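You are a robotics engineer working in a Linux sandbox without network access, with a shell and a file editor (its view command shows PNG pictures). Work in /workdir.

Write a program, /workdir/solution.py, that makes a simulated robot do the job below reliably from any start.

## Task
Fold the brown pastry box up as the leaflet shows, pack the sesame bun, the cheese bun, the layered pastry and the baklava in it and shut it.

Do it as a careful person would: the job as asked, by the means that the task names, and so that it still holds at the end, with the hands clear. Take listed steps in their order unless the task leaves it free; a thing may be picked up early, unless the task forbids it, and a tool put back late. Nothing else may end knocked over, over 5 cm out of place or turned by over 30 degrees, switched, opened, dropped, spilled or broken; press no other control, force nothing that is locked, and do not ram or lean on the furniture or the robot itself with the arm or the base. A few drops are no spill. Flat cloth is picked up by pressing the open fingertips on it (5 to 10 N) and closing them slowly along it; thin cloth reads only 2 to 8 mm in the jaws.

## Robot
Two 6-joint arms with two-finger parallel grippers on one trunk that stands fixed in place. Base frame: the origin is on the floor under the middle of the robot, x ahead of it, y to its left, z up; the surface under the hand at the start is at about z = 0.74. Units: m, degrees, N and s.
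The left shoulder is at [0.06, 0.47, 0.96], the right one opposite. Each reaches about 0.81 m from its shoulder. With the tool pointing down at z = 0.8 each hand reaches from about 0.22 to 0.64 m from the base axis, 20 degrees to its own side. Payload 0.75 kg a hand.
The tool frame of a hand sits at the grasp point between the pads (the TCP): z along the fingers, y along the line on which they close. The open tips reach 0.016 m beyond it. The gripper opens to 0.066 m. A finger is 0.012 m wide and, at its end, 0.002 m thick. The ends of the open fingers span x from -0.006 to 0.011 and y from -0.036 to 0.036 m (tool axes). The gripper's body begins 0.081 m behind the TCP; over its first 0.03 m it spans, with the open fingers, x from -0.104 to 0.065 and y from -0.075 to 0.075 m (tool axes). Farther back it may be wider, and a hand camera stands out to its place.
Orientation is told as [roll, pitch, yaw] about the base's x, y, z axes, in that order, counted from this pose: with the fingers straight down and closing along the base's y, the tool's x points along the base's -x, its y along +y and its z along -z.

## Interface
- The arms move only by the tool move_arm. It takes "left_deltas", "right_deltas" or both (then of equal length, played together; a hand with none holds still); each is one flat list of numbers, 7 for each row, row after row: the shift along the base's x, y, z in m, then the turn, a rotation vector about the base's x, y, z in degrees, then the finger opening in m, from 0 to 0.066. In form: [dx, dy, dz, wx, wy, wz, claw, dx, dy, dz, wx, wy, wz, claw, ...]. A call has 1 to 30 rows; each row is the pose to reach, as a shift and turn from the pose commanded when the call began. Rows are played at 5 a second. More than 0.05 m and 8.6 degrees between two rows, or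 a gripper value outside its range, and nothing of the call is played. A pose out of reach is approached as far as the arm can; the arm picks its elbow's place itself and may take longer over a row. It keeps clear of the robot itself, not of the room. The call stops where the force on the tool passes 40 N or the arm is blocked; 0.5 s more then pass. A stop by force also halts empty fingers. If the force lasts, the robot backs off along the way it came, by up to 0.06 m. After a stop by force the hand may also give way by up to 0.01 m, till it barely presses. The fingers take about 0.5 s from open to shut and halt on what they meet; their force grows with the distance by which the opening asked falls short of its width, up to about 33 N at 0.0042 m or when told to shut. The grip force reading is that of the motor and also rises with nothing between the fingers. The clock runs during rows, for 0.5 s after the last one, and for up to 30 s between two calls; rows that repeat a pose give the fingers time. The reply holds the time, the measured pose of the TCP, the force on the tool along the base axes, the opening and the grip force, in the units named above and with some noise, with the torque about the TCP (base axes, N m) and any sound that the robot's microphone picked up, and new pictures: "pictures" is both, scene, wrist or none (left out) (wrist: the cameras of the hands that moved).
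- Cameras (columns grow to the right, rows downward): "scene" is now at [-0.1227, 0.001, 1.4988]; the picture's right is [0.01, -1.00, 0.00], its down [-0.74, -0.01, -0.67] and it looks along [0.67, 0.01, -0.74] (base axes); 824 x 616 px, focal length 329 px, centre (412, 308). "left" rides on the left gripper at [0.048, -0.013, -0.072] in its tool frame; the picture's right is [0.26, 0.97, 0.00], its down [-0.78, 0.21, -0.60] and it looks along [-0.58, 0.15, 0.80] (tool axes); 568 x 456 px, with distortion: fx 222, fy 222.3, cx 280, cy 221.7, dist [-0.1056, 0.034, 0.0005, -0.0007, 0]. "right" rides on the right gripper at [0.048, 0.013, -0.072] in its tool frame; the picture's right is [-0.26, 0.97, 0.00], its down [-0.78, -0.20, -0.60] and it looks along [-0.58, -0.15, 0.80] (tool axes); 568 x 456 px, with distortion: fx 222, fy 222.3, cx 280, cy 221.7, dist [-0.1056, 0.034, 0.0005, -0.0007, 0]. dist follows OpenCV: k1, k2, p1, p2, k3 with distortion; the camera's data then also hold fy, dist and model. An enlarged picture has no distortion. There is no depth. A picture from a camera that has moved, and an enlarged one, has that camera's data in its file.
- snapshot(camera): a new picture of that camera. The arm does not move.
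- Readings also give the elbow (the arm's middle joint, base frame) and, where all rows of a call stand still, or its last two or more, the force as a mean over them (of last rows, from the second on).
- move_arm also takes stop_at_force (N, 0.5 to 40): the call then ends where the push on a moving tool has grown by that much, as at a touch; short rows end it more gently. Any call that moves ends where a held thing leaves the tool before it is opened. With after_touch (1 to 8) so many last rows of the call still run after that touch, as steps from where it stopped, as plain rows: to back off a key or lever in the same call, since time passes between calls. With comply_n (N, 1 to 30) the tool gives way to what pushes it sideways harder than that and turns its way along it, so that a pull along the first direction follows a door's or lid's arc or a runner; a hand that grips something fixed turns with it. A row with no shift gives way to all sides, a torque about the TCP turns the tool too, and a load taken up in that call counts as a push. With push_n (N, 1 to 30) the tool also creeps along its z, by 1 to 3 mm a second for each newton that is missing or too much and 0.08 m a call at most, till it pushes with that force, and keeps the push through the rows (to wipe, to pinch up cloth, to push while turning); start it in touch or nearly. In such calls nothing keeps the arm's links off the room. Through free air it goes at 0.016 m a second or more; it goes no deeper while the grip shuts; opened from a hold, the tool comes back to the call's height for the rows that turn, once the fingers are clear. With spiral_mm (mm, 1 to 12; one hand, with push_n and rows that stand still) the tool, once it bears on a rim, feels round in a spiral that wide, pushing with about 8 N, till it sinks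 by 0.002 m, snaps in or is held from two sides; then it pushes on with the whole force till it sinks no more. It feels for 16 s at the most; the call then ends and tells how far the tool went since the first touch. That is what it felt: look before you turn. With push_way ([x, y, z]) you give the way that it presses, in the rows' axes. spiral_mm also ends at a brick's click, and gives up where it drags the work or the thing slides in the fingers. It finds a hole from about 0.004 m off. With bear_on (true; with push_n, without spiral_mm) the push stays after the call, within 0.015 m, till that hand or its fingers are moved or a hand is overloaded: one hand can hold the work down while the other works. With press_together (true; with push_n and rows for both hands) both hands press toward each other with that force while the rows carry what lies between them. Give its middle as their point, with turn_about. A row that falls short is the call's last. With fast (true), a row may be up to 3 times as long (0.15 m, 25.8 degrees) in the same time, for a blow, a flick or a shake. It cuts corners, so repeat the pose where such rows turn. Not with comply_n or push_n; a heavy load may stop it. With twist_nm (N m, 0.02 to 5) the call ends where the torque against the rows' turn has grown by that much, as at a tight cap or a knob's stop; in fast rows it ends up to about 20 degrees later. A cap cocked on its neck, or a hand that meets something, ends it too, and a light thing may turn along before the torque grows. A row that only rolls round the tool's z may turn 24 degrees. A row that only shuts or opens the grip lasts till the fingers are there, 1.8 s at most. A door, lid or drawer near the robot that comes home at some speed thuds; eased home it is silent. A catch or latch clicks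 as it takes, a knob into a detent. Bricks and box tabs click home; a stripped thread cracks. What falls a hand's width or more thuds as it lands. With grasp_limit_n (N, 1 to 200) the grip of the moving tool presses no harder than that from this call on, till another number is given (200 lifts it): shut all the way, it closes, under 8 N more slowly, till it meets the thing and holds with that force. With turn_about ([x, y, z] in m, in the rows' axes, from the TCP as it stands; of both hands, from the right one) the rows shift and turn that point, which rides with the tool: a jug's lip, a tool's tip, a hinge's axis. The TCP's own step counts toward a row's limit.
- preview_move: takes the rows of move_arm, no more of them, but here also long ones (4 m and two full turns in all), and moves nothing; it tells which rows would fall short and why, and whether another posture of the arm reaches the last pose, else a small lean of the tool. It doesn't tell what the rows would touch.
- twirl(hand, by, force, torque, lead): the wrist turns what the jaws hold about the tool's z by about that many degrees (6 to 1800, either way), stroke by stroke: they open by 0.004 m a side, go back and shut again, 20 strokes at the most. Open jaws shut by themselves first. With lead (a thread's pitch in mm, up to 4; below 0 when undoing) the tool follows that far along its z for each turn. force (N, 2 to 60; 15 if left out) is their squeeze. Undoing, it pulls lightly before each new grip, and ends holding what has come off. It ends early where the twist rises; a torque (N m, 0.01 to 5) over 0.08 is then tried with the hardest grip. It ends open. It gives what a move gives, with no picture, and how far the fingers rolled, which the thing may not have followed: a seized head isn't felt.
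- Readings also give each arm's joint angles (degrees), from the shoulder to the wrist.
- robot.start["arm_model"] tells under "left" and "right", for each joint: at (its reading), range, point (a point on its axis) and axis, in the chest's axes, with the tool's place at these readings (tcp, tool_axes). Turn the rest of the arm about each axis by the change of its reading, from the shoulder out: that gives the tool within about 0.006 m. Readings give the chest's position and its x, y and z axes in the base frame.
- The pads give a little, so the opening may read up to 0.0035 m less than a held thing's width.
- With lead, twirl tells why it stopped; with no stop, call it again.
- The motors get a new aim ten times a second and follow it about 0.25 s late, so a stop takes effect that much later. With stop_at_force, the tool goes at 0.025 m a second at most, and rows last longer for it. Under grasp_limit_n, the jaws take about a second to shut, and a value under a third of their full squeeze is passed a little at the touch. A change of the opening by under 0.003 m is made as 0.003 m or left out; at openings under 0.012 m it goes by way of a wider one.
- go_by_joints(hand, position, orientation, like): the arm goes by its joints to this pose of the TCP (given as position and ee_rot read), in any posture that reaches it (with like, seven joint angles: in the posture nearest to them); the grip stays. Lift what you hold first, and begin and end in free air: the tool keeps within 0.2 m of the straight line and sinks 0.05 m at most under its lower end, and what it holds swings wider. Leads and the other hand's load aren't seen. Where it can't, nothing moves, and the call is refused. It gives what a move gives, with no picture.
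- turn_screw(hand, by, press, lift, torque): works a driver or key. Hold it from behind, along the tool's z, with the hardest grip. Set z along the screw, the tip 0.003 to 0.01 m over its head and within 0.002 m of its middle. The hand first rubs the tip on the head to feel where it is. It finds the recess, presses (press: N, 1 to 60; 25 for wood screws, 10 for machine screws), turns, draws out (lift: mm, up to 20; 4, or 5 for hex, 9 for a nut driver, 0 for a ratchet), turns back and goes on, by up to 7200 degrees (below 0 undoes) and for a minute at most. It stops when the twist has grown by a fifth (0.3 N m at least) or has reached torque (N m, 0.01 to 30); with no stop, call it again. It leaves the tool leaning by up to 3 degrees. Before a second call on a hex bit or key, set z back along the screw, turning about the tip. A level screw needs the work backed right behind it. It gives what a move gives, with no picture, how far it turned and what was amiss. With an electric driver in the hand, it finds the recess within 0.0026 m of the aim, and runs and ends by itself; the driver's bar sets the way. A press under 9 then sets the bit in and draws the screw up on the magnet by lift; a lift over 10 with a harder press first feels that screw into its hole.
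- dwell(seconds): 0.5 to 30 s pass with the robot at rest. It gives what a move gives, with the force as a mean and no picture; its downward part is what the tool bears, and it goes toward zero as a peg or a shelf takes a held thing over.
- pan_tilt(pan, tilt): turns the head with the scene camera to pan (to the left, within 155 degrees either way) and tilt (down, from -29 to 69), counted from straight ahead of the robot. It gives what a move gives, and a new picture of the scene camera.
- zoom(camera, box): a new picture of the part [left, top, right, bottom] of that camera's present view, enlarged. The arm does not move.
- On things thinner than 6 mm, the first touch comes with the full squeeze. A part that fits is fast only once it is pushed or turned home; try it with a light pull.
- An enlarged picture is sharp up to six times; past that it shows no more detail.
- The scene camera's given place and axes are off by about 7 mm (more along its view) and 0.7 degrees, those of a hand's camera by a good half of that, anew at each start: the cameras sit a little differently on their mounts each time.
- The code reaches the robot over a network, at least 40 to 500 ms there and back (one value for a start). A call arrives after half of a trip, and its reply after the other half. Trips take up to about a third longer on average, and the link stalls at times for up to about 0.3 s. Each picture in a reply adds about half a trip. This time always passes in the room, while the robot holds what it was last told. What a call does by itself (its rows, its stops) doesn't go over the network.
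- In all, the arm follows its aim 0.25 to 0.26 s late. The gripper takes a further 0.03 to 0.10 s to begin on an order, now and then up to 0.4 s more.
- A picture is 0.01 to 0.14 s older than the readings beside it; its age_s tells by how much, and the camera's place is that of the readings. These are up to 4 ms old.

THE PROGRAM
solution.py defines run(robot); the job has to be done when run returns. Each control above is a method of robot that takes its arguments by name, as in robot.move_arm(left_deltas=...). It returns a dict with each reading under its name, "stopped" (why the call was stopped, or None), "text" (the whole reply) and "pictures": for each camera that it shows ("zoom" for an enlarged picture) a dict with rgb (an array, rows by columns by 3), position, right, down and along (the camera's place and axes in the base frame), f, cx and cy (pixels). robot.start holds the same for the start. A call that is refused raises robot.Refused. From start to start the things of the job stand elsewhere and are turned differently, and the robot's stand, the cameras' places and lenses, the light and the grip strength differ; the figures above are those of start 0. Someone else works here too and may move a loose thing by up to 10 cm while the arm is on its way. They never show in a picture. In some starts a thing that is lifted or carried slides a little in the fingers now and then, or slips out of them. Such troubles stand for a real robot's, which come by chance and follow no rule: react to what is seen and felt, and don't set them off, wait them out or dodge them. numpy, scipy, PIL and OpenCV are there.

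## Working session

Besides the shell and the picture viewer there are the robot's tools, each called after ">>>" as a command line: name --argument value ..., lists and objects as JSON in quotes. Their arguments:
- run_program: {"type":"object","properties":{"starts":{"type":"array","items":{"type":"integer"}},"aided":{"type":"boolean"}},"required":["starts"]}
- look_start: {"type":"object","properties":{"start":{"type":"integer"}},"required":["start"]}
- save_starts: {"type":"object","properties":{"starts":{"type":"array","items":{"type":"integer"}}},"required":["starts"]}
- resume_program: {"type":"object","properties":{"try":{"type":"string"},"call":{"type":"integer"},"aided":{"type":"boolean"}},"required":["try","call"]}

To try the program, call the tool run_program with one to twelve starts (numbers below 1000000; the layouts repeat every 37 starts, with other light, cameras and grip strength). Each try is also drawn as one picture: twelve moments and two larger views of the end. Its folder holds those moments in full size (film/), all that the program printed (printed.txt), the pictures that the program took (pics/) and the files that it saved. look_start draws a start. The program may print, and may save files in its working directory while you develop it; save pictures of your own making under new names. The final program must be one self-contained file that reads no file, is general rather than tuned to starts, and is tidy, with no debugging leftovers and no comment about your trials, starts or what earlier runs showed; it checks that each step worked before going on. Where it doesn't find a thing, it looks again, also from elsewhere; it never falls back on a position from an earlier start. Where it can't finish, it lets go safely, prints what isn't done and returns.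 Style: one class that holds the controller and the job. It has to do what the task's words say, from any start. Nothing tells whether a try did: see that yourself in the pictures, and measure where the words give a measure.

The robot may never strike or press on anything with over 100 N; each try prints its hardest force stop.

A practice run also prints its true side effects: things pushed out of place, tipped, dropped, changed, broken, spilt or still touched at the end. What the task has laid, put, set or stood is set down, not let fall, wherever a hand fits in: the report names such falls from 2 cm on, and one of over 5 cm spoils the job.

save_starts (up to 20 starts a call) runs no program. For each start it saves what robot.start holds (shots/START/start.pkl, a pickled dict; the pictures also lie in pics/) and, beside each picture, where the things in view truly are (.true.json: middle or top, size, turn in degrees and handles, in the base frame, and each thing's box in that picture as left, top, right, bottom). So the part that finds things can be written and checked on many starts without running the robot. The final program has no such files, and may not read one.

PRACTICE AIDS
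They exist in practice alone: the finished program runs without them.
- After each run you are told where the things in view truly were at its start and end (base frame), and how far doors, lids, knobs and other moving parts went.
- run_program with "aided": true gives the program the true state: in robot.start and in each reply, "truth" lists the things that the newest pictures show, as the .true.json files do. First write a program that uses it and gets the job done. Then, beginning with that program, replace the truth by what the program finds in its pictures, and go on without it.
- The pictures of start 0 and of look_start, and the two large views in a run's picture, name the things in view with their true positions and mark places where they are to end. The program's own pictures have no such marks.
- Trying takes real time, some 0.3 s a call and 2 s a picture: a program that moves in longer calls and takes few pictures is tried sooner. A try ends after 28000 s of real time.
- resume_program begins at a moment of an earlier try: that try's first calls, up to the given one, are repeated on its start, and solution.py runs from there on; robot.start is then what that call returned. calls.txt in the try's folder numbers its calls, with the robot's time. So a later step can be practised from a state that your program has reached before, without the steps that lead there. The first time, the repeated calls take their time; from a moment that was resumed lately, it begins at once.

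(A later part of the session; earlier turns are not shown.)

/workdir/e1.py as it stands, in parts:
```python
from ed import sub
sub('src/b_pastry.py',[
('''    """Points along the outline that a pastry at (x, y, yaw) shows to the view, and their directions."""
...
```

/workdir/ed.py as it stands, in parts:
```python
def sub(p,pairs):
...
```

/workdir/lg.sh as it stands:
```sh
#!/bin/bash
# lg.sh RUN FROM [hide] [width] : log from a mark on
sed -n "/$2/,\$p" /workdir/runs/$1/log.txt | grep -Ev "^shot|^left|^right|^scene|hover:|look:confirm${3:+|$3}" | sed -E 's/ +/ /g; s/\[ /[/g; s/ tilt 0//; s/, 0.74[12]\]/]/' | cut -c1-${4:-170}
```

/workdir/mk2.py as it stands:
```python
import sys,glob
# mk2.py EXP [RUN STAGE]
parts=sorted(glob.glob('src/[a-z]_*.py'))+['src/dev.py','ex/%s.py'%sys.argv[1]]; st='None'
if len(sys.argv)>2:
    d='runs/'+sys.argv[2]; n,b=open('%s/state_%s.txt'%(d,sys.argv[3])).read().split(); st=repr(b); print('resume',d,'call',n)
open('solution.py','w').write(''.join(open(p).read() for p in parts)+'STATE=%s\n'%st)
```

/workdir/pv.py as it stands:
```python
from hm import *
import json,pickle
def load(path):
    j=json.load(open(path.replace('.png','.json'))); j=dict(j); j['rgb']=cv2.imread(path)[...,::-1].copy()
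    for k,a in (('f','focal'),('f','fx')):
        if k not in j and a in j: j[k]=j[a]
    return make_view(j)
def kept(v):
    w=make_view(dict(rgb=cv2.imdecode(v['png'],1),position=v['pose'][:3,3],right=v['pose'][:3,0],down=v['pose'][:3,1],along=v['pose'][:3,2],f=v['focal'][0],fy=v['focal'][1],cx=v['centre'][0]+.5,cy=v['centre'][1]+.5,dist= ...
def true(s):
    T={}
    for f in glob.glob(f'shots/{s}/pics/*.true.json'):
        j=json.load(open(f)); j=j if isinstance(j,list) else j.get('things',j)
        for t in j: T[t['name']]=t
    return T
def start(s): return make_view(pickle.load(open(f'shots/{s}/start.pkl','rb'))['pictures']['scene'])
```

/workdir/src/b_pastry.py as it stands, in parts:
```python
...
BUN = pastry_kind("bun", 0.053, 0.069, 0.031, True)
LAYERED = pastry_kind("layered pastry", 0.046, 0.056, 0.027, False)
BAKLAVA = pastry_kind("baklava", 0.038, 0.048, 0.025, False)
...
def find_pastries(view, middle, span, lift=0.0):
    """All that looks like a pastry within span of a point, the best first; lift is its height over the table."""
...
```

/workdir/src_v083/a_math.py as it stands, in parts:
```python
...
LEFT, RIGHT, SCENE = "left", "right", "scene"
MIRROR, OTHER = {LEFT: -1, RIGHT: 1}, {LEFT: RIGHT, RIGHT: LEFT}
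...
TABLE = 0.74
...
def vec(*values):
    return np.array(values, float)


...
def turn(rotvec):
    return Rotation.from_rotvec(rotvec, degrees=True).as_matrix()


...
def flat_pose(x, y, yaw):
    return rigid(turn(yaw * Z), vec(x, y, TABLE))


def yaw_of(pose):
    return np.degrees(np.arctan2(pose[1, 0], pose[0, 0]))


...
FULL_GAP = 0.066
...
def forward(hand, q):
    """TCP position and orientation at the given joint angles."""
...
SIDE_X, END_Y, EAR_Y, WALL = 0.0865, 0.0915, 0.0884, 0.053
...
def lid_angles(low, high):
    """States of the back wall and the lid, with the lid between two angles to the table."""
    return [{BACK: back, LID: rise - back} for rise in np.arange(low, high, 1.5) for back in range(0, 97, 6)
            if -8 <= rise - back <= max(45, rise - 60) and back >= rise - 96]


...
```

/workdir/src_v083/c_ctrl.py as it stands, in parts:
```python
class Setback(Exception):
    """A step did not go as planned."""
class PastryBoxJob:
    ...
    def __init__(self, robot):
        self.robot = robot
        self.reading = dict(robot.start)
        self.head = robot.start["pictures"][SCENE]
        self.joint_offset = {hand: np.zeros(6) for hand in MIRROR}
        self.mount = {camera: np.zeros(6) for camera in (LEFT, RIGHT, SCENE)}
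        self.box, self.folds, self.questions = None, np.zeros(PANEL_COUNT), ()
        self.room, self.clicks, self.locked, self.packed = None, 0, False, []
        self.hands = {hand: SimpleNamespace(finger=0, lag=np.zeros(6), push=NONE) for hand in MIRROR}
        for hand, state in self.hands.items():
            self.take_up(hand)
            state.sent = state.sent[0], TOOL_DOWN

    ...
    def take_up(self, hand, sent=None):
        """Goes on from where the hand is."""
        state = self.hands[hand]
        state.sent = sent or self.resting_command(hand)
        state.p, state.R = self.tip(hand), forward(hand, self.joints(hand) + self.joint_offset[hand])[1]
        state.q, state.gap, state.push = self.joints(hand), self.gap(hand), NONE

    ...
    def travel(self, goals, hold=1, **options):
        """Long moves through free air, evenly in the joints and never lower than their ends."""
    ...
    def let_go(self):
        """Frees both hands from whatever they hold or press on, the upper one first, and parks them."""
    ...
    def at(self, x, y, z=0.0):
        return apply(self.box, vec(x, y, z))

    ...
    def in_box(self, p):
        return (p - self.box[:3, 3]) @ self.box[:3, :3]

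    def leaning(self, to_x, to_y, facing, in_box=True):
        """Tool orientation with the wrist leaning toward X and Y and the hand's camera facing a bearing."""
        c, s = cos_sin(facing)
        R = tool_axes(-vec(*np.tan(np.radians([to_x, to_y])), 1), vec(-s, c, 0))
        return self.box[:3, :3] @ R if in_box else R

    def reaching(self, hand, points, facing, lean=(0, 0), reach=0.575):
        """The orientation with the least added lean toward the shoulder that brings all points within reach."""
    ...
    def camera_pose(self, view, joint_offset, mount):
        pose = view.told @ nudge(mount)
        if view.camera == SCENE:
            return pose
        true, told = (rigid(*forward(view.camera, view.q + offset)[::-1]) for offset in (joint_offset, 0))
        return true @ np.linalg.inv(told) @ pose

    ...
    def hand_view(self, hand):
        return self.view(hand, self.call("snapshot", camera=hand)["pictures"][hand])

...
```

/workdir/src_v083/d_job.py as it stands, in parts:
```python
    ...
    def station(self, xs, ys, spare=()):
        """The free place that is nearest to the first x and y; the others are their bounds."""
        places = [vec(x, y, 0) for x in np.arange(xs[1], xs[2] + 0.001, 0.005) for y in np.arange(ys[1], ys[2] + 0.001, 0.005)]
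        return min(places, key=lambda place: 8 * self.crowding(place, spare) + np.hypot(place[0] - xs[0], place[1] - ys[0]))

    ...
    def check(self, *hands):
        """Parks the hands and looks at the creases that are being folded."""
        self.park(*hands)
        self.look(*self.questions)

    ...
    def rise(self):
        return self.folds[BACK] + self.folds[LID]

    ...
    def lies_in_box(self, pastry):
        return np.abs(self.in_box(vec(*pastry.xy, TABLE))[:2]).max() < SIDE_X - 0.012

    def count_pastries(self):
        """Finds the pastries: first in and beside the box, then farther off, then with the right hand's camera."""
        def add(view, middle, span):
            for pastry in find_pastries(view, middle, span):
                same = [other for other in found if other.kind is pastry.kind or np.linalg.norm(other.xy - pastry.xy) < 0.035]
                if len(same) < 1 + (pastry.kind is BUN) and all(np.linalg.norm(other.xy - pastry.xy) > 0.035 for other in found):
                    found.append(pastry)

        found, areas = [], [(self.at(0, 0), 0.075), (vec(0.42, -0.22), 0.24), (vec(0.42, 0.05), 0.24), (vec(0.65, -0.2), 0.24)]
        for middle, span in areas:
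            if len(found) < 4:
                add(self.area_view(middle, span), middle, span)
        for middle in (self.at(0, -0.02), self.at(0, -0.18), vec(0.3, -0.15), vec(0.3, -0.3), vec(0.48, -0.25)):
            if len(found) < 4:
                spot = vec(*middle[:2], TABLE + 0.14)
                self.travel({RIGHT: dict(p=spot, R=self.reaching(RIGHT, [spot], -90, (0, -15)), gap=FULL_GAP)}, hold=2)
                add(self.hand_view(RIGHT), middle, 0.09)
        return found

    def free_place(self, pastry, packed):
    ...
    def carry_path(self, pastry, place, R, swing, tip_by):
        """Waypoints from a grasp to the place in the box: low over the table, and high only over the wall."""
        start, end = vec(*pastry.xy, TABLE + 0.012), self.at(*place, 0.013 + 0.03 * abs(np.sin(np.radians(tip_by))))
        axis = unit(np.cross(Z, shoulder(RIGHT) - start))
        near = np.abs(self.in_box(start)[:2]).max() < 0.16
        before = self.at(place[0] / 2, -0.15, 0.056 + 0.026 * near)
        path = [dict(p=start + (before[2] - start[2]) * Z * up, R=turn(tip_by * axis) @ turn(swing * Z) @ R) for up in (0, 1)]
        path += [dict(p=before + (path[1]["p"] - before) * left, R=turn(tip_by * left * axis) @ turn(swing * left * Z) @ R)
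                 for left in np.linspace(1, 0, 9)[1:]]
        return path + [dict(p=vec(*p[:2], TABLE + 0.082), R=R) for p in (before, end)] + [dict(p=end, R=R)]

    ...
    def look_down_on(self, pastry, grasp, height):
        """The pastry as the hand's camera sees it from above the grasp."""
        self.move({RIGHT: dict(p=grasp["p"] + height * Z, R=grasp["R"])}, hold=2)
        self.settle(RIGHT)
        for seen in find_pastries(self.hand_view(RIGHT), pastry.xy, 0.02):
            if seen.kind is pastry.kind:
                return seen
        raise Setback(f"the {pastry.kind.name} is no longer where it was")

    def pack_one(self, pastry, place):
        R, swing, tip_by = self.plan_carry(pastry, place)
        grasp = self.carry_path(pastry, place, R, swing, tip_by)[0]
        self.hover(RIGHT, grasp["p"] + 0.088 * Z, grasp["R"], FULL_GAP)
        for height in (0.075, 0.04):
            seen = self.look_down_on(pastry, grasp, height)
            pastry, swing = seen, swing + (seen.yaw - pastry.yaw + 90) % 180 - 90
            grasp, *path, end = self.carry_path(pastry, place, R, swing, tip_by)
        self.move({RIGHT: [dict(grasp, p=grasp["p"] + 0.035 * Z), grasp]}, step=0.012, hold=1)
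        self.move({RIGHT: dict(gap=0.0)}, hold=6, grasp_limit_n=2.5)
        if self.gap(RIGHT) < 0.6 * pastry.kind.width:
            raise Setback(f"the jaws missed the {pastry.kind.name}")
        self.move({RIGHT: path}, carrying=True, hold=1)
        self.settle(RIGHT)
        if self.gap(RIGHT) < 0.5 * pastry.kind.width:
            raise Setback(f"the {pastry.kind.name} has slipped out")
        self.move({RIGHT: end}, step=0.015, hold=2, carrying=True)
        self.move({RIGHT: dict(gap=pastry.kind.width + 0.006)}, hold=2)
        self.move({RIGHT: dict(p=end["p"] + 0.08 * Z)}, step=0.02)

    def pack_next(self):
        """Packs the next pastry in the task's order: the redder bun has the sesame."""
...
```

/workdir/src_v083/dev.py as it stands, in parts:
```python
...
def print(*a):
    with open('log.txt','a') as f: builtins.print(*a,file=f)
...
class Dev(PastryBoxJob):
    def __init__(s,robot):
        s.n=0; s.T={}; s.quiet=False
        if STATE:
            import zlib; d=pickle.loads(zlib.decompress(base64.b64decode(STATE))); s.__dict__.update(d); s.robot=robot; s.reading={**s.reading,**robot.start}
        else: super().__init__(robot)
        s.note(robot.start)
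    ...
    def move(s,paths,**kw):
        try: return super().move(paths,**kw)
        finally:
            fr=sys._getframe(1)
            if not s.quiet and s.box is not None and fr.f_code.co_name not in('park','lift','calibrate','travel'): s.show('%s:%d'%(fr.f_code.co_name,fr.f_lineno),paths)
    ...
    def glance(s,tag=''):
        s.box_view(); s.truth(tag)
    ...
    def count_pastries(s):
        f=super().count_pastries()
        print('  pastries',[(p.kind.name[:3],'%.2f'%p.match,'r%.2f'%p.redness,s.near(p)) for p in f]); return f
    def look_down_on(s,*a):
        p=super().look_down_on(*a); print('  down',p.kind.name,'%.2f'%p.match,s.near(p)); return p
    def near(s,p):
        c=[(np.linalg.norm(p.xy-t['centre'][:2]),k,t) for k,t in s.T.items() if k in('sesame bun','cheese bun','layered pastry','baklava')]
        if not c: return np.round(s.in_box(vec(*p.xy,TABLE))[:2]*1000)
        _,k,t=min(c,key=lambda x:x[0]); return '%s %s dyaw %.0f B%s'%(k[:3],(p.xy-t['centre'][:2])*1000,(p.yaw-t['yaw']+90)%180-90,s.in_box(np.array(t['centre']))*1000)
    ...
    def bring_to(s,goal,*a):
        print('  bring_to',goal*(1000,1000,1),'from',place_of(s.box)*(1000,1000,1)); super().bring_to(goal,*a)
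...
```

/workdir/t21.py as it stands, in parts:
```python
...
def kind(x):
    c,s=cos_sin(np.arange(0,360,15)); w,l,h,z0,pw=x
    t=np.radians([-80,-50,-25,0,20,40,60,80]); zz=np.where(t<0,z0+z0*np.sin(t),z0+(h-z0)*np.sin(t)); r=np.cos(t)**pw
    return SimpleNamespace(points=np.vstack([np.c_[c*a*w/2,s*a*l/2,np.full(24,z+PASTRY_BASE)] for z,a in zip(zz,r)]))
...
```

```bash
cd /workdir && cat > e2.py <<'EOF'
from ed import sub
s=open('src/b_pastry.py').read()
open('src/b_pastry.py','w').write(s+'''

def find_again(view, pastry):
    """The pastry in a close view, also if it has come to lie on something; None if it is not there."""
    fits = []
    for lift in np.arange(0, 0.033, 0.004):
        if all(fit.match < 0.85 for fit in fits):
            fits += [fit for fit in find_pastries(view, pastry.xy, 0.035, lift) if fit.kind is pastry.kind]
    return max(fits, key=lambda fit: fit.match - 3 * fit.lift, default=None)
''')
sub('src/c_ctrl.py',[("self.room, self.clicks, self.locked, self.packed = None, 0, False, []","self.room, self.clicks, self.locked = None, 0, False\n        self.packed, self.unfinished_carries = [], 0")])
sub('src/d_job.py',[
('''        return np.abs(self.in_box(vec(*pastry.xy, TABLE))[:2]).max() < SIDE_X - 0.012
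''','''        return np.abs(self.in_box(vec(*pastry.xy, TABLE))[:2]).max() < SIDE_X - 0.012 and pastry.lift < 0.018

    def view_from_above(self, middle):
        spot = vec(*middle[:2], TABLE + 0.14)
        self.travel({RIGHT: dict(p=spot, R=self.reaching(RIGHT, [spot], -90, (0, -15)), gap=FULL_GAP)}, hold=2)
        return self.hand_view(RIGHT)
'''),
('''                spot = vec(*middle[:2], TABLE + 0.14)
                self.travel({RIGHT: dict(p=spot, R=self.reaching(RIGHT, [spot], -90, (0, -15)), gap=FULL_GAP)}, hold=2)
                add(self.hand_view(RIGHT), middle, 0.09)
        return found
''','''                add(self.view_from_above(middle), middle, 0.09)
        if self.unfinished_carries and any(map(self.lies_in_box, found)):
            view = self.view_from_above(self.at(0, -0.02))
            found = [self.lies_in_box(pastry) and find_again(view, pastry) or pastry for pastry in found]
        return found
'''),
('''        start, end = vec(*pastry.xy, TABLE + 0.012), self.at''','''        start, end = vec(*pastry.xy, TABLE + 0.012 + pastry.lift), self.at'''),
('''        path = [dict(p=start + (before[2] - start[2]) * Z * up, R=turn(tip_by * axis) @ turn(swing * Z) @ R) for up in (0, 1)]
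''','''        path = [dict(p=start + up * Z, R=turn(tip_by * axis) @ turn(swing * Z) @ R) for up in (0, max(before[2] - start[2], 0.025))]
'''),
('''        for seen in find_pastries(self.hand_view(RIGHT), pastry.xy, 0.02):
            if seen.kind is pastry.kind:
                return seen
        raise Setback(f"the {pastry.kind.name} is no longer where it was")
''','''        seen = find_again(self.hand_view(RIGHT), pastry)
        if seen is None:
            raise Setback(f"the {pastry.kind.name} is no longer where it was")
        return seen
'''),
('''        self.move({RIGHT: path}, carrying=True, hold=1)
''','''        self.unfinished_carries += 1
        self.move({RIGHT: path}, carrying=True, hold=1)
'''),
('''        self.move({RIGHT: dict(gap=pastry.kind.width + 0.006)}, hold=2)
''','''        self.move({RIGHT: dict(gap=pastry.kind.width + 0.006)}, hold=2)
        self.unfinished_carries -= 1
'''),
])
sub('src/dev.py',[("print('  down',p.kind.name,'%.2f'%p.match,s.near(p))","print('  down',p.kind.name,'%.2f'%p.match,'lift %.3f'%p.lift,s.near(p))"),
("'r%.2f'%p.redness,s.near(p))","'r%.2f'%p.redness,'l%.0f'%(p.lift*1e3),s.near(p))"),
("s.__dict__.update(d); s.robot=robot;","s.unfinished_carries=0; s.__dict__.update(d); s.robot=robot;")])
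EOF
python3 e2.py; grep -h "  down" runs/082_*/log.txt | awk '{print $2,($2=="layered")?$4:$3}' | sort | awk '{a[$1]=a[$1]" "$2} END{for(k in a)print k,a[k]}'; python3 mk2.py full 083_start42 s7
```

```text
layered  0.63 0.66 0.91 0.91 0.92 0.93 0.93 0.93 0.94 0.94 0.95 0.97
bun  0.85 0.87 0.93 0.93 0.93 0.93 0.94 0.94 0.95 0.95 0.95 0.97 0.97 0.97 0.97 0.98 0.98 0.98 0.98 0.98 0.98 0.99 0.99 0.99 0.99
baklava  0.80 0.83 0.91 0.93 0.94 0.94 0.95 0.95 0.97 0.97 0.97 0.98
resume runs/083_start42 call 316
```

```bash
cd /workdir && cat > t51.py <<'EOF'
from rp import *
import sys
for d in sorted(glob.glob('runs/082_*')):
    try: st=pickle.loads(zlib.decompress(base64.b64decode(open(d+'/state_s7.txt').read().split()[1])))
    except Exception: continue
    b=job(); b.__dict__.update(st)
    L=open(d+'/log.txt').read().split('\n'); pics=sorted(glob.glob(d+'/pics/*_right.png'))
    rows=[(L[i-1-('SETTLE' in L[i-1])],l) for i,l in enumerate(L) if l.startswith('  down')]
    out=[]
    for (a,l),pic in zip(rows,pics[-len(rows):]):
        q=[int(x) for x in re.search(r'q \[(.*)\]',a)[1].split()]
        v=load(pic); v.camera=RIGHT; v.q=np.radians(q); v.pose=b.camera_pose(v,b.joint_offset[RIGHT],b.mount[RIGHT])
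        kind={'bun':BUN,'lay':LAYERED,'bak':BAKLAVA}[l.split()[1][:3]]
        p,R=forward(RIGHT,v.q+b.joint_offset[RIGHT]); 
        f=find_again(v,SimpleNamespace(kind=kind,xy=(p+R[:,2]*.015)[:2]))
        out.append('%s %.2f@%.0f'%(kind.name[:3],f.match,f.lift*1e3) if f else 'None')
    print(d[5:],out,flush=True)
EOF
python3 t51.py | head
```

```text
082_start41 ['bun 0.97@0', 'bun 0.94@0', 'bun 0.97@0', 'bun 0.99@0', 'lay 0.93@0', 'lay 0.92@0', 'bak 0.97@0', 'bak 0.98@0']
082_start46 ['bun 0.98@0', 'bun 0.99@0', 'bun 0.97@0', 'bun 0.98@0', 'lay 0.91@0', 'lay 0.94@0', 'bak 0.94@0', 'bak 0.97@0']
082_start53 ['bun 0.97@0', 'bun 0.97@0', 'bun 0.98@0', 'bun 0.99@0', 'lay 0.93@0', 'lay 0.95@0', 'bak 0.95@0', 'bak 0.93@0']
082_start54 ['bun 0.95@0', 'bun 0.93@0', 'bun 0.98@0', 'bun 0.98@0', 'lay 0.92@0', 'lay 0.91@0', 'bak 0.95@0', 'bak 0.97@0']
082_start55 ['bun 0.99@0', 'bun 0.94@0', 'bun 0.92@0', 'bun 0.93@0', 'lay 0.93@0', 'lay 0.97@0', 'bak 0.83@0', 'bak 0.80@0']
082_start56 ['bun 0.86@0', 'bun 0.87@0', 'bun 0.86@0', 'bun 0.94@0', 'bun 0.95@0', 'lay 0.76@4', 'lay 0.77@4', 'bak 0.91@0', 'bak 0.94@0']
```

>>> resume_program --try "runs/083_start42" --call 316 --aided true

```text
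start 42: the program ran to its end; ended at 1161 s after 103 calls; force stops 0; side effects: none; picture: runs/084_start42/film.png
truly, at the start (base frame, m): brown pastry box middle [0.357, 0.152, 0.741], turned 4.0 degrees; sesame bun middle [0.457, -0.235, 0.759], turned -149.0 degrees; brown pastry box inside top [0.356, 0.154, 0.743], turned 4.0 degrees; cheese bun middle [0.441, -0.366, 0.759], turned -149.0 degrees; layered pastry middle [0.387, -0.277, 0.757], turned -149.0 degrees; baklava middle [0.511, -0.323, 0.756], turned -149.0 degrees; pastry pan middle [0.449, -0.3, 0.744], turned -149.0 degrees; brown pastry box left front ear middle [0.251, 0.028, 0.741], turned to -0.0 degrees (shut 90.0, open 0.0); brown pastry box front wall middle [0.364, 0.034, 0.741], turned to -0.0 degrees (shut 90.0, open 0.0); brown pastry box wall top middle [0.366, 0.005, 0.741], turned to -0.0 degrees (shut 90.0, open 0.0); brown pastry box inner wall middle [0.368, -0.025, 0.741], turned to -0.0 degrees (shut 90.0, open 0.0); brown pastry box left side middle [0.244, 0.145, 0.741], turned to 0.0 degrees (shut 90.0, open 0.0); brown pastry box right front ear middle [0.477, 0.043, 0.741], turned to -0.0 degrees (shut 90.0, open 0.0); brown pastry box right side middle [0.469, 0.16, 0.741], turned to 0.0 degrees (shut 90.0, open 0.0); brown pastry box left back ear middle [0.236, 0.262, 0.741], turned to 0.0 degrees (shut 90.0, open 0.0); brown pastry box back wall middle [0.349, 0.27, 0.741], turned to -0.0 degrees (shut 90.0, open 0.0)
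truly, at the end (base frame, m): brown pastry box middle [0.353, 0.102, 0.741], turned -2.0 degrees; pastry pan middle [0.45, -0.3, 0.744], turned -148.0 degrees; red napkin middle [0.579, 0.675, 0.761], its own corners [[0.563, 0.675, 0.751], [0.668, 0.68, 0.741], [0.531, 0.612, 0.752], [0.474, 0.661, 0.741]], 18% lying open; brown pastry box left back ear middle [0.299, 0.193, 0.768], turned to 89.5 degrees (shut 90.0, open 0.0); brown pastry box back wall middle [0.356, 0.195, 0.768], turned to 87.7 degrees (shut 90.0, open 0.0)
truly, parts that move: brown pastry box left front ear turns from 90 (shut) to 0 (open) degrees: -0 at the start, -0 to 89.6 on the way, 89.6 at the end; brown pastry box front wall turns from 90 (shut) to 0 (open) degrees: -0 at the start, -0 to 90.4 on the way, 89.5 at the end; brown pastry box wall top turns from 90 (shut) to 0 (open) degrees: -0 at the start, -0 to 90.5 on the way, 90.4 at the end; brown pastry box inner wall turns from 90 (shut) to 0 (open) degrees: -0 at the start, -0 to 88.8 on the way, 88.8 at the end; brown pastry box left side turns from 90 (shut) to 0 (open) degrees: 0 at the start, 0 to 90.1 on the way, 89.6 at the end; brown pastry box right front ear turns from 90 (shut) to 0 (open) degrees: -0 at the start, -0 to -0 on the way, -0 at the end; brown pastry box right side turns from 90 (shut) to 0 (open) degrees: 0 at the start, 0 to 89.6 on the way, 89.6 at the end; brown pastry box left back ear turns from 90 (shut) to 0 (open) degrees: 0 at the start, 0 to 89.5 on the way, 89.5 at the end
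```

```bash
cd /workdir && ./lg.sh 084_start42 's7 call' 'bring_to|look:|look_down_on|let_go' 170 | head -70
```

```text
===== s7 call 316 t 908.2
[320] grip_wall:1140 l B [86. -1.4 39. ] err [0.3 -1.1 -1. ] F [2.1 -0.3 5.4] g 2.2 q [40 42 78 -3 58 126]
[321] lead:1152 l B [65.8 -56. 40.5] err [-0.9 -0. 0.5] F [-4.8 5. 1.8] g 2.2 q [46 45 71 -3 62 133]
[322] release_wall:1143 l B [84.9 -1.2 41. ] err [-0.7 -0.8 1. ] F [-4.1 5.4 0.5] g 26.3 q [46 46 70 -2 62 133]
 pastries [('bun', '0.96', 'r0.00', 'l0', 'che [0.1 1.6] dyaw 3 B[100.6 -466.1 19. ]'), ('bun', '0.94', 'r0.09', 'l0', 'ses [0.3 2.3] dyaw 1 B[114.6 -334.8 19. ]'), ('bak
 carry bun [31. 29.] swing 33 tip 0 tool [4.7 47. -88.1]
 down bun 0.97 lift 0.000 ses [-0.1 3.8] dyaw 1 B[114.6 -334.8 19. ]
 down bun 0.96 lift 0.000 ses [0.1 4. ] dyaw 3 B[114.6 -334.8 19. ]
[335] pack_one:1641 r B [113.8 -330.1 11.2] err [-1. 0.8 -0.8] F [-3.3 -2.3 2.3] g 65.9 q [19 43 89 31 59 53]
[336] pack_one:1642 r B [116.1 -329.4 11.1] err [1.4 1.4 -0.9] F [-2.1 -0.3 2.7] g 44.4 q [19 43 89 31 59 52]
[337] pack_one:1646 r B [30.1 29.9 80.4] err [-0.9 0.9 -1.6] F [-4.5 -8.1 -0.1] g 44.4 q [59 60 40 12 56 141]
[338] pack_one:1650 r B [30.5 29.5 14.8] err [-0.5 0.5 1.8] F [1.2 0.4 0.9] g 44.4 q [59 65 42 14 48 139]
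[339] pack_one:1651 r B [30.1 27.3 11.2] err [-0.9 -1.7 -1.8] F [-2.8 -5.2 1.2] g 59.2 q [59 66 42 13 48 139]
[340] pack_one:1653 r B [31.2 30. 94.3] err [0.2 1. 1.3] F [0.4 0.2 -2.2] g 59.2 q [59 59 39 12 57 142]
 pastries [('bun', '0.70', 'r0.09', 'l0', 'ses [-2.2 3. ] dyaw -8 B[31.3 25. 18. ]'), ('bun', '0.96', 'r0.00', 'l0', 'che [0. 1.7] dyaw 3 B[100.6 -466.1 19. ]'), ('bak', 
 carry bun [-31. -31.] swing 35 tip 0 tool [3.2 6.8 -99.7]
 down bun 0.97 lift 0.000 che [0.7 3. ] dyaw 1 B[100.6 -466.1 19. ]
 down bun 0.98 lift 0.000 che [0.7 2.5] dyaw 2 B[100.6 -466.1 19. ]
[353] pack_one:1641 r B [100.9 -462.2 11.5] err [-0.4 1.3 -0.5] F [0.1 0.2 1.8] g 65.9 q [14 30 110 4 41 63]
[354] pack_one:1642 r B [98.8 -463.2 9.6] err [-2.4 0.4 -2.4] F [-0.6 0.1 0.8] g 45.1 q [14 30 110 4 41 63]
[355] pack_one:1646 r B [-31.8 -32.6 81.7] err [-0.8 -1.6 -0.3] F [-3.5 -8.2 0.3] g 44.8 q [65 56 43 -3 77 153]
[356] pack_one:1650 r B [-30.6 -32.7 12. ] err [0.4 -1.7 -1. ] F [-0.7 -1.1 0.5] g 44.8 q [65 62 45 -3 70 154]
[357] pack_one:1651 r B [-30.3 -32.3 11.7] err [0.7 -1.3 -1.3] F [-1. -1.6 2.2] g 58.8 q [65 62 45 -3 70 154]
[358] pack_one:1653 r B [-29.8 -29.6 92.5] err [1.2 1.4 -0.5] F [1.3 1.3 -2.5] g 58.8 q [65 57 39 -3 80 154]
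 pastries [('bun', '0.72', 'r0.02', 'l0', 'che [-2. 1.4] dyaw -7 B[-30.3 -35.8 18. ]'), ('bun', '0.70', 'r0.10', 'l0', 'ses [-1.9 2.6] dyaw -9 B[30.7 25.2 18. ]'), ('bak'
 carry layered pastry [-33. 39.] swing 33 tip 0 tool [4.9 37.3 -92.7]
 down layered pastry 0.92 lift 0.000 lay [-0. 3.5] dyaw 0 B[46.4 -377.6 17. ]
 down layered pastry 0.93 lift 0.000 lay [0.3 3.5] dyaw 1 B[46.4 -377.6 17. ]
[371] pack_one:1641 r B [46.6 -373.4 12.1] err [-0. 0.7 0.1] F [0.9 -0.2 1.2] g 65.9 q [19 30 113 30 45 51]
[372] pack_one:1642 r B [44.3 -373.1 9.9] err [-2.3 1. -2.1] F [0.4 0.4 1.2] g 41.1 q [19 31 113 30 45 50]
[373] pack_one:1646 r B [-35.2 37.7 82.8] err [-2.2 -1.3 0.8] F [-3.1 -8.9 -0.5] g 41.1 q [66 57 43 5 60 152]
[374] pack_one:1650 r B [-33.9 38. 12.7] err [-0.9 -1. -0.3] F [0.1 0.3 0.5] g 41.1 q [66 63 44 5 52 151]
[375] pack_one:1651 r B [-33.3 37.6 11.6] err [-0.3 -1.4 -1.4] F [1.2 -0.8 2.1] g 51.8 q [66 64 44 6 52 151]
[376] pack_one:1653 r B [-32. 41.9 92.8] err [1. 2.9 -0.2] F [1. 1.5 -2.7] g 52.2 q [66 58 39 5 62 152]
 pastries [('bun', '0.72', 'r0.02', 'l0', 'che [-2.3 1.8] dyaw -7 B[-29.6 -36.7 18. ]'), ('lay', '0.71', 'r0.01', 'l0', 'lay [-1.7 2.6] dyaw 1 B[-32.4 33.3 16. ]'), ('bun
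 carry baklava [38. -44.] swing 33 tip 0 tool [7.7 12.7 -98.9]
 down baklava 0.96 lift 0.000 bak [0.5 2.8] dyaw 0 B[178.1 -419.6 16. ]
 down baklava 0.98 lift 0.000 bak [0.6 3. ] dyaw 0 B[178.1 -419.6 16. ]
[389] pack_one:1641 r B [179.2 -416.3 10.9] err [0.5 0.3 -1.1] F [0.1 0.4 0.9] g 65.9 q [15 40 89 9 50 64]
[390] pack_one:1642 r B [178.2 -415.8 9.1] err [-0.4 0.8 -2.9] F [1.4 0.3 2.4] g 37.0 q [15 40 89 8 50 64]
[391] pack_one:1646 r B [36.5 -42.1 80.9] err [-1.5 1.9 -1.1] F [-4.8 -8.6 -1. ] g 37.0 q [59 58 40 -3 75 148]
[392] pack_one:1650 r B [36.5 -42.9 13.2] err [-1.5 1.1 0.2] F [0.3 -0.6 1.8] g 37.0 q [59 62 44 -3 66 148]
[393] pack_one:1651 r B [35.8 -44.3 11.4] err [-2.2 -0.3 -1.6] F [-2.1 -4.8 1.8] g 44.0 q [59 63 44 -3 66 148]
[394] pack_one:1653 r B [36.8 -41.9 91.8] err [-1.2 2.1 -1.2] F [0.4 0.2 -2.1] g 44.0 q [59 57 38 -3 77 148]
 pastries [('bun', '0.71', 'r0.02', 'l0', 'che [-2.4 1.8] dyaw -7 B[-29.7 -36.7 18. ]'), ('bun', '0.71', 'r0.10', 'l0', 'ses [-0.8 3.3] dyaw -1 B[30.8 24.8 18. ]'), ('lay
===== s8 call 399 t 1099.5
[403] close_lid:1682 r B [1.6 -98.3 29.7] err [1.6 -0.8 -0.3] F [-2.6 -4.8 2. ] g 50.0 q [48 41 103 98 31 47]
[406] close_lid:1683 l B [0.4 -17.1 101.3] err [0.4 1.9 -0.1] F [-2.2 2.7 0.4] g 40.0 q [51 25 97 11 46 128]
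[407] close_lid:1686 l B [0.3 -17.7 101.5] err [0.3 1.3 0.1] F [-2.2 3.3 1.3] g 40.0 q [50 25 97 11 46 128]
[409] close_lid:1689 r B [1.7 -98.1 98.1] err [1.7 -0.5 0.8] F [-1.2 -1.1 -1.8] g 50.0 q [48 32 104 82 31 65]
[410] close_lid:1692 r B [2.5 -73.2 84.8] err [2.5 -2.5 -0.7] F [-1.8 -5.3 1.4] g 50.0 q [50 36 99 82 29 66]
[411] close_lid:1693 l B [0.6 -25.3 78.7] err [0.6 1.1 1.4] F [-2.3 3.5 1.7] g 40.0 q [51 29 95 12 43 127]
[411] close_lid:1693 r B [1.7 -77.8 68.1] err [1.7 -2. -1.1] F [0.3 -0.7 1.7] g 50.0 q [50 37 100 86 29 62]
[412] close_lid:1695 r B [-0. -148.5 119.8] err [-0. 1.5 -0.2] F [1.4 3.1 -3.4] g 50.0 q [43 24 113 81 34 61]
[413] close_lid:1696 l B [1.3 -57. 57.9] err [1.3 1.5 0.6] F [-1.4 2.6 1.7] g 40.0 q [53 35 89 11 43 130]
[414] close_lid:1698 l B [1.5 -57.6 53.6] err [1.5 0.9 -1.2] F [-0.8 2.3 13.7] g 40.0 q [53 36 89 11 43 130]
[415] close_lid:1699 l B [0.6 -56.2 77.1] err [0.6 0.6 -0.4] F [0.1 0.7 -3. ] g 40.0 q [53 33 88 11 46 131]
===== end call 418 t 1152.7
 > end [419] true [0.353, 0.102] -2.0 est-true [-2.7 1.6] -1.9 fw=89.5?/90 top=90.4?/90 in=88.8?/90 bw=88/84 lid=94?/97 flap=86?/90 S+=90?/90 S-=90?/90 W+=89?/89 W-=89?/9
DONE t 1152.7
```

```bash
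cd /workdir && cat > ex/stack.py <<'EOF'
def experiment(b):
    b.box=flat_pose(.3483,.0997,-.4); b.unfinished_carries=2; b.n=374
    for h in MIRROR: b.take_up(h)
    for s in (b.pack,b.shut):
        try: s()
        except Setback as e:
            print('FAILED',e); b.let_go(); b.glance('end'); return
    b.glance('end'); print('DONE t',b.reading['t'])
EOF
python3 mk2.py stack 083_start42 s7
```

```text
resume runs/083_start42 call 316
```

>>> resume_program --try "runs/083_start42" --call 374 --aided true

```text
start 42: the program ran to its end; ended at 1559 s after 156 calls; force stops 0; side effects: order bun cheese was dropped, not set down; cheese bun was let fall 30 cm into its place; picture: runs/085_start42/film.png
truly, at the start (base frame, m): brown pastry box middle [0.357, 0.152, 0.741], turned 4.0 degrees; sesame bun middle [0.457, -0.235, 0.759], turned -149.0 degrees; brown pastry box inside top [0.356, 0.154, 0.743], turned 4.0 degrees; cheese bun middle [0.441, -0.366, 0.759], turned -149.0 degrees; layered pastry middle [0.387, -0.277, 0.757], turned -149.0 degrees; baklava middle [0.511, -0.323, 0.756], turned -149.0 degrees; pastry pan middle [0.449, -0.3, 0.744], turned -149.0 degrees; brown pastry box left front ear middle [0.251, 0.028, 0.741], turned to -0.0 degrees (shut 90.0, open 0.0); brown pastry box front wall middle [0.364, 0.034, 0.741], turned to -0.0 degrees (shut 90.0, open 0.0); brown pastry box wall top middle [0.366, 0.005, 0.741], turned to -0.0 degrees (shut 90.0, open 0.0); brown pastry box inner wall middle [0.368, -0.025, 0.741], turned to -0.0 degrees (shut 90.0, open 0.0); brown pastry box left side middle [0.244, 0.145, 0.741], turned to 0.0 degrees (shut 90.0, open 0.0); brown pastry box right front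 ear middle [0.477, 0.043, 0.741], turned to -0.0 degrees (shut 90.0, open 0.0); brown pastry box right side middle [0.469, 0.16, 0.741], turned to 0.0 degrees (shut 90.0, open 0.0); brown pastry box left back ear middle [0.236, 0.262, 0.741], turned to 0.0 degrees (shut 90.0, open 0.0); brown pastry box back wall middle [0.349, 0.27, 0.741], turned to -0.0 degrees (shut 90.0, open 0.0)
truly, at the end (base frame, m): brown pastry box middle [0.344, 0.094, 0.741], turned -3.0 degrees; sesame bun middle [0.375, 0.119, 0.758], turned 179.0 degrees; brown pastry box inside top [0.344, 0.096, 0.743], turned -3.0 degrees; cheese bun middle [0.207, -0.211, 0.755], turned 6.0 degrees; layered pastry middle [0.387, -0.277, 0.757], turned -149.0 degrees; baklava middle [0.511, -0.323, 0.756], turned -149.0 degrees; brown pastry box lid flap middle [0.354, 0.312, 0.922], turned to 82.1 degrees (shut 90.0, open 0.0); brown pastry box left lid wing middle [0.27, 0.27, 0.849], turned to 89.7 degrees (shut 90.0, open 0.0); brown pastry box lid middle [0.352, 0.282, 0.835], turned to 33.4 degrees (shut 90.0, open 0.0); brown pastry box right lid wing middle [0.434, 0.262, 0.849], turned to 89.7 degrees (shut 90.0, open 0.0); pastry pan middle [0.449, -0.3, 0.744], turned -149.0 degrees; red napkin middle [0.579, 0.675, 0.761], its own corners [[0.563, 0.675, 0.751], [0.668, 0.68, 0.741], [0.531, 0.612, 0.752], [0.474, 0.661, 0.741]], 18% lying open; brown pastry box back wall middle [0.349, 0.21, 0.752], turned to 23.5 degrees (shut 90.0, open 0.0); brown pastry box left back ear middle [0.291, 0.186, 0.768], turned to 88.3 degrees (shut 90.0, open 0.0); brown pastry box right back ear middle [0.406, 0.183, 0.768], turned to 82.6 degrees (shut 90.0, open 0.0)
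truly, parts that move: brown pastry box left front ear turns from 90 (shut) to 0 (open) degrees: -0 at the start, -0 to -0 on the way, -0 at the end; brown pastry box front wall turns from 90 (shut) to 0 (open) degrees: -0 at the start, -0 to 90.5 on the way, 89.5 at the end; brown pastry box wall top turns from 90 (shut) to 0 (open) degrees: -0 at the start, -0 to 91.9 on the way, 91.9 at the end; brown pastry box inner wall turns from 90 (shut) to 0 (open) degrees: -0 at the start, -0 to 88.7 on the way, 87.4 at the end; brown pastry box left side turns from 90 (shut) to 0 (open) degrees: 0 at the start, 0 to 90.1 on the way, 90.1 at the end; brown pastry box right front ear turns from 90 (shut) to 0 (open) degrees: -0 at the start, -0 to -0 on the way, -0 at the end; brown pastry box right side turns from 90 (shut) to 0 (open) degrees: 0 at the start, 0 to 89.4 on the way, 89.4 at the end; brown pastry box left back ear turns from 90 (shut) to 0 (open) degrees: 0 at the start, 0 to 88.4 on the way, 88.3 at the end
```

```bash
cd /workdir && cat runs/085_start42/log.txt | grep -Ev 'bring_to|look:|hover' | sed -E 's/ +/ /g; s/\[ /[/g' | cut -c1-260 | head -40
```

```text
SETTLE right [-4. -0.7 0.7]
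 pastries [('bun', '0.71', 'r0.19', 'l0', 'ses [0.2 2.8] dyaw 0 B[31.6 23.2 18. ]'), ('bak', '0.91', 'r0.03', 'l0', 'bak [1.1 1.2] dyaw 1 B[186. -412.7 16. ]'), ('lay', '0.74', 'r0.01', 'l0', 'lay [0.3 1.1] dyaw 0 B[60.2 -372. 17. ]'), ('bun', '0.56', 'r0.23',
Starting over, as the bun is out of reach.
 pastries [('bun', '0.71', 'r0.19', 'l0', 'ses [0.3 2.8] dyaw 0 B[31.6 23.1 18. ]'), ('bak', '0.91', 'r0.03', 'l0', 'bak [1.1 1.1] dyaw 1 B[185.9 -412.8 16. ]'), ('lay', '0.74', 'r0.01', 'l0', 'lay [0.3 1.1] dyaw 0 B[60.1 -372. 17. ]'), ('bun', '0.56', 'r0.23'
Starting over, as the bun is out of reach.
 pastries [('bun', '0.71', 'r0.15', 'l0', 'ses [0.3 2.7] dyaw 0 B[31.6 23.1 18. ]'), ('bak', '0.91', 'r0.03', 'l0', 'bak [1.1 1.2] dyaw 1 B[186. -412.8 16. ]'), ('lay', '0.73', 'r0.01', 'l0', 'lay [0.4 1. ] dyaw 1 B[60.2 -372. 17. ]'), ('bun', '0.56', 'r0.23',
Starting over, as the bun is out of reach.
 pastries [('bun', '0.71', 'r0.15', 'l0', 'ses [0.1 2.7] dyaw 1 B[31.6 23.1 18. ]'), ('bak', '0.91', 'r0.03', 'l0', 'bak [1. 1.1] dyaw 1 B[185.9 -412.8 16. ]'), ('lay', '0.74', 'r0.01', 'l0', 'lay [0.3 1.1] dyaw 1 B[60.1 -372. 17. ]'), ('bun', '0.56', 'r0.23',
Starting over, as the bun is out of reach.
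 pastries [('bun', '0.71', 'r0.17', 'l0', 'ses [0. 2.4] dyaw 1 B[31.6 23.2 18. ]'), ('bak', '0.91', 'r0.03', 'l0', 'bak [1.1 1.2] dyaw 1 B[186. -412.8 16. ]'), ('lay', '0.74', 'r0.01', 'l0', 'lay [0.3 1. ] dyaw 0 B[60.2 -372. 17. ]'), ('bun', '0.56', 'r0.23', 
Starting over, as the bun is out of reach.
 pastries [('bun', '0.71', 'r0.21', 'l0', 'ses [0.1 2.5] dyaw 1 B[31.6 23.2 18. ]'), ('bak', '0.91', 'r0.03', 'l0', 'bak [1.1 1.2] dyaw 1 B[186. -412.8 16. ]'), ('lay', '0.74', 'r0.01', 'l0', 'lay [0.4 1.1] dyaw 1 B[60.2 -372. 17. ]'), ('bun', '0.56', 'r0.23',
Starting over, as the bun is out of reach.
 pastries [('bun', '0.71', 'r0.19', 'l0', 'ses [0.1 2.6] dyaw 1 B[31.6 23.2 18. ]'), ('bak', '0.91', 'r0.03', 'l0', 'bak [1. 1.1] dyaw 0 B[186. -412.8 16. ]'), ('lay', '0.74', 'r0.01', 'l0', 'lay [0.3 1.1] dyaw 1 B[60.2 -372. 17. ]'), ('bun', '0.56', 'r0.23', 
Starting over, as the bun is out of reach.
SETTLE right [-1. 3.7 -0.3]
 pastries [('bun', '0.71', 'r0.20', 'l0', 'ses [0.2 2.8] dyaw 0 B[31.6 23.1 18. ]'), ('bak', '0.91', 'r0.03', 'l0', 'bak [1. 1.2] dyaw 1 B[186.1 -412.7 16. ]'), ('lay', '0.74', 'r0.01', 'l0', 'lay [0.3 1. ] dyaw 1 B[60.2 -372. 17. ]'), ('bun', '0.56', 'r0.23',
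Starting over, as the bun is out of reach.
SETTLE right [0.4 -4.4 -1. ]
 pastries [('bun', '0.71', 'r0.17', 'l0', 'ses [0.3 2.7] dyaw 0 B[31.6 23.1 18. ]'), ('bak', '0.91', 'r0.03', 'l0', 'bak [1.1 1.2] dyaw 1 B[186. -412.8 16. ]'), ('lay', '0.73', 'r0.01', 'l0', 'lay [0.3 1. ] dyaw 0 B[60.2 -372. 17. ]'), ('bun', '0.56', 'r0.23',
Starting over, as the bun is out of reach.
 pastries [('bun', '0.71', 'r0.16', 'l0', 'ses [0.3 2.7] dyaw 1 B[31.6 23.1 18. ]'), ('bak', '0.91', 'r0.03', 'l0', 'bak [1. 1.2] dyaw 1 B[186. -412.8 16. ]'), ('lay', '0.74', 'r0.01', 'l0', 'lay [0.3 1.1] dyaw 1 B[60.2 -372. 17. ]'), ('bun', '0.56', 'r0.23', 
Starting over, as the bun is out of reach.
 pastries [('bun', '0.71', 'r0.15', 'l0', 'ses [0.2 2.9] dyaw 0 B[31.6 23.1 18. ]'), ('bak', '0.91', 'r0.03', 'l0', 'bak [1. 1.1] dyaw 0 B[186. -412.8 16. ]'), ('lay', '0.74', 'r0.01', 'l0', 'lay [0.4 1.1] dyaw 1 B[60.2 -372. 17. ]'), ('bun', '0.57', 'r0.23', 
Starting over, as the bun is out of reach.
 pastries [('bun', '0.71', 'r0.20', 'l0', 'ses [0.2 2.7] dyaw 1 B[31.6 23.2 18. ]'), ('bak', '0.91', 'r0.03', 'l0', 'bak [1. 1.1] dyaw 1 B[186. -412.8 16. ]'), ('lay', '0.74', 'r0.01', 'l0', 'lay [0.3 1. ] dyaw 0 B[60.1 -372. 17. ]'), ('bun', '0.56', 'r0.23', 
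Starting over, as the bun is out of reach.
 pastries [('bun', '0.71', 'r0.19', 'l0', 'ses [0.2 2.4] dyaw 1 B[31.6 23.1 18. ]'), ('bak', '0.91', 'r0.03', 'l0', 'bak [1. 1.1] dyaw 1 B[186. -412.8 16. ]'), ('lay', '0.74', 'r0.01', 'l0', 'lay [0.3 1. ] dyaw 1 B[60.2 -372. 17. ]'), ('bun', '0.56', 'r0.23', 
Starting over, as the bun is out of reach.
 pastries [('bun', '0.71', 'r0.20', 'l0', 'ses [0. 2.8] dyaw 0 B[31.6 23.1 18. ]'), ('bak', '0.91', 'r0.03', 'l0', 'bak [1.1 1.1] dyaw 1 B[185.9 -412.8 16. ]'), ('lay', '0.74', 'r0.01', 'l0', 'lay [0.3 1.1] dyaw 0 B[60.1 -372. 17. ]'), ('bun', '0.56', 'r0.23',
Starting over, as the bun is out of reach.
SETTLE right [3.4 -0.9 0.8]
FAILED not all four pastries are in the box
 > end [530] true [0.344, 0.094, 0.741] -3.0 tilt 0 est-true [-1.5 3.2] -2.4 fw=89.5?/90 top=91.9?/90 in=87.4?/90 bw=24/24 lid=33/33 flap=82/83 S+=89?/90 S-=90?/90 W+=90/89 W-=90/91 E+f=90?/87 E+b=83/82 E-f=90?/85 E-b=88/88
```

View /workdir/runs/085_start42/film.png

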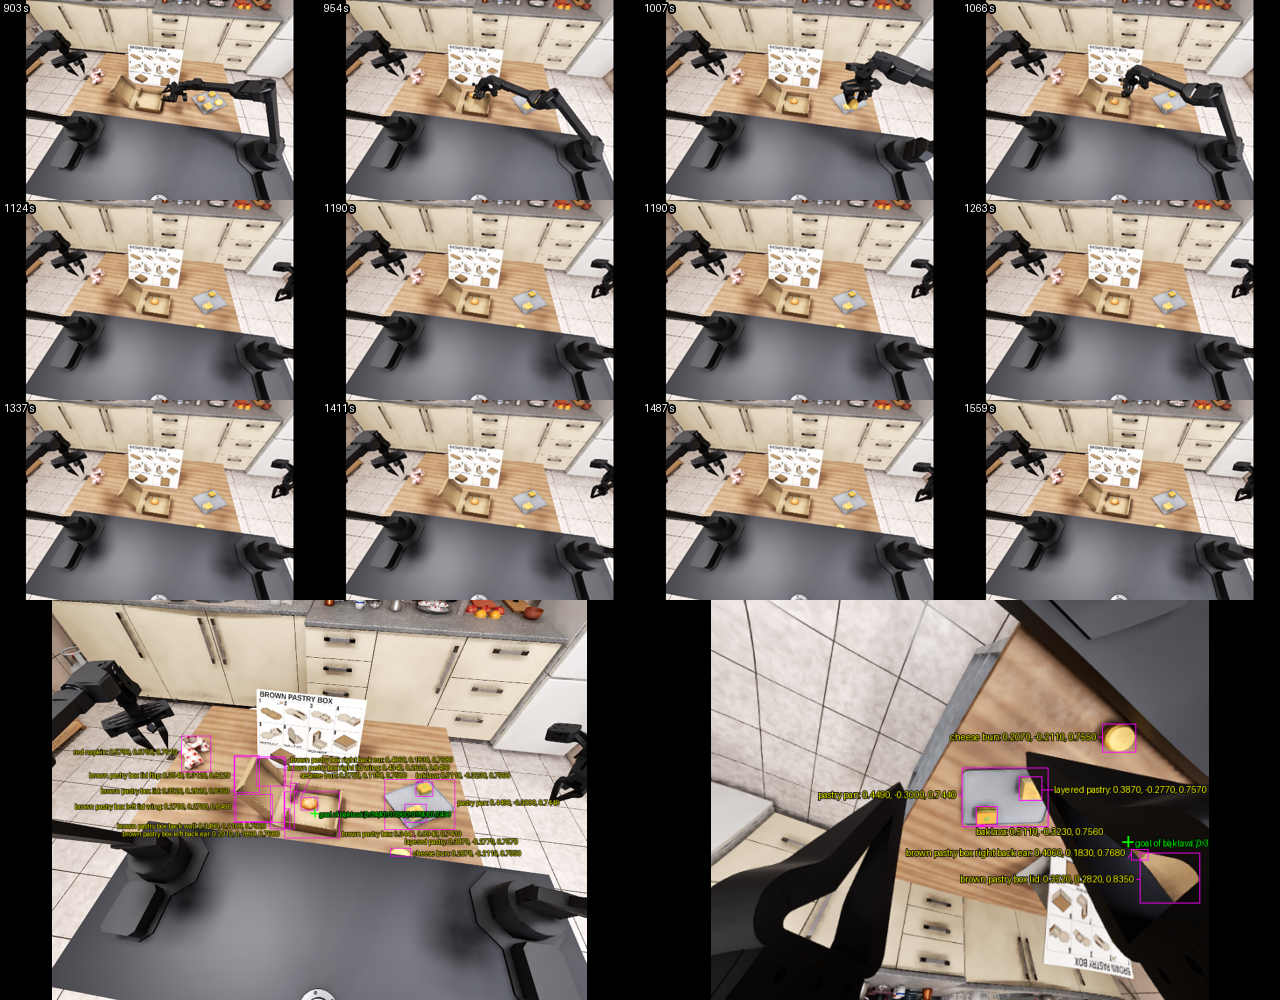

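```bash
cd /workdir && cat > ex/stack.py <<'EOF'
def put_on(b,top,under,off):
    def path(pastry,place,R,swing,tip_by):
        Rg=turn(swing*Z)@R; s=vec(*pastry.xy,TABLE+.012); e=vec(*(under.xy+off),TABLE+.014+under.kind.height)
        return [dict(p=s,R=Rg),dict(p=s+.075*Z,R=Rg),dict(p=vec(*e[:2],s[2]+.075),R=Rg),dict(p=e,R=Rg)]
    b.carry_path=path; b.pack_one(top,vec(0,0)); del b.carry_path; b.unfinished_carries+=1
def experiment(b):
    b.questions=[lid_angles(max(b.rise()-12,0),b.rise()+12)]
    b.bring_to(b.station((0.35, 0.33, 0.36), (0.1, 0.08, 0.115)), 0.01); b.check(LEFT,RIGHT)
    f=b.count_pastries(); K=lambda k:[p for p in f if p.kind is k]
    b.plan_carry=lambda p,place:(b.leaning(0,0,90),(p.yaw-yaw_of(b.box)+90)%180-90,0)
    put_on(b,max(K(BUN),key=lambda p:p.redness),K(LAYERED)[0],vec(.008,0)); del b.plan_carry
    b.pack_next(); b.pack_next(); b.pack_next(); b.check(LEFT,RIGHT)
    f=b.count_pastries()
    b.plan_carry=lambda p,place:(b.leaning(0,-15,90),(p.yaw-yaw_of(b.box)+90)%180-90,0)
    put_on(b,K(BAKLAVA)[0],K(LAYERED)[0],vec(0,0)); del b.plan_carry
    for s in (b.pack,b.shut):
        try: s()
        except Setback as e:
            print('FAILED',e); b.let_go(); b.glance('end'); return
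    b.glance('end'); print('DONE t',b.reading['t'])
EOF
python3 mk2.py stack 083_start42 s7
```

```text
resume runs/083_start42 call 316
```

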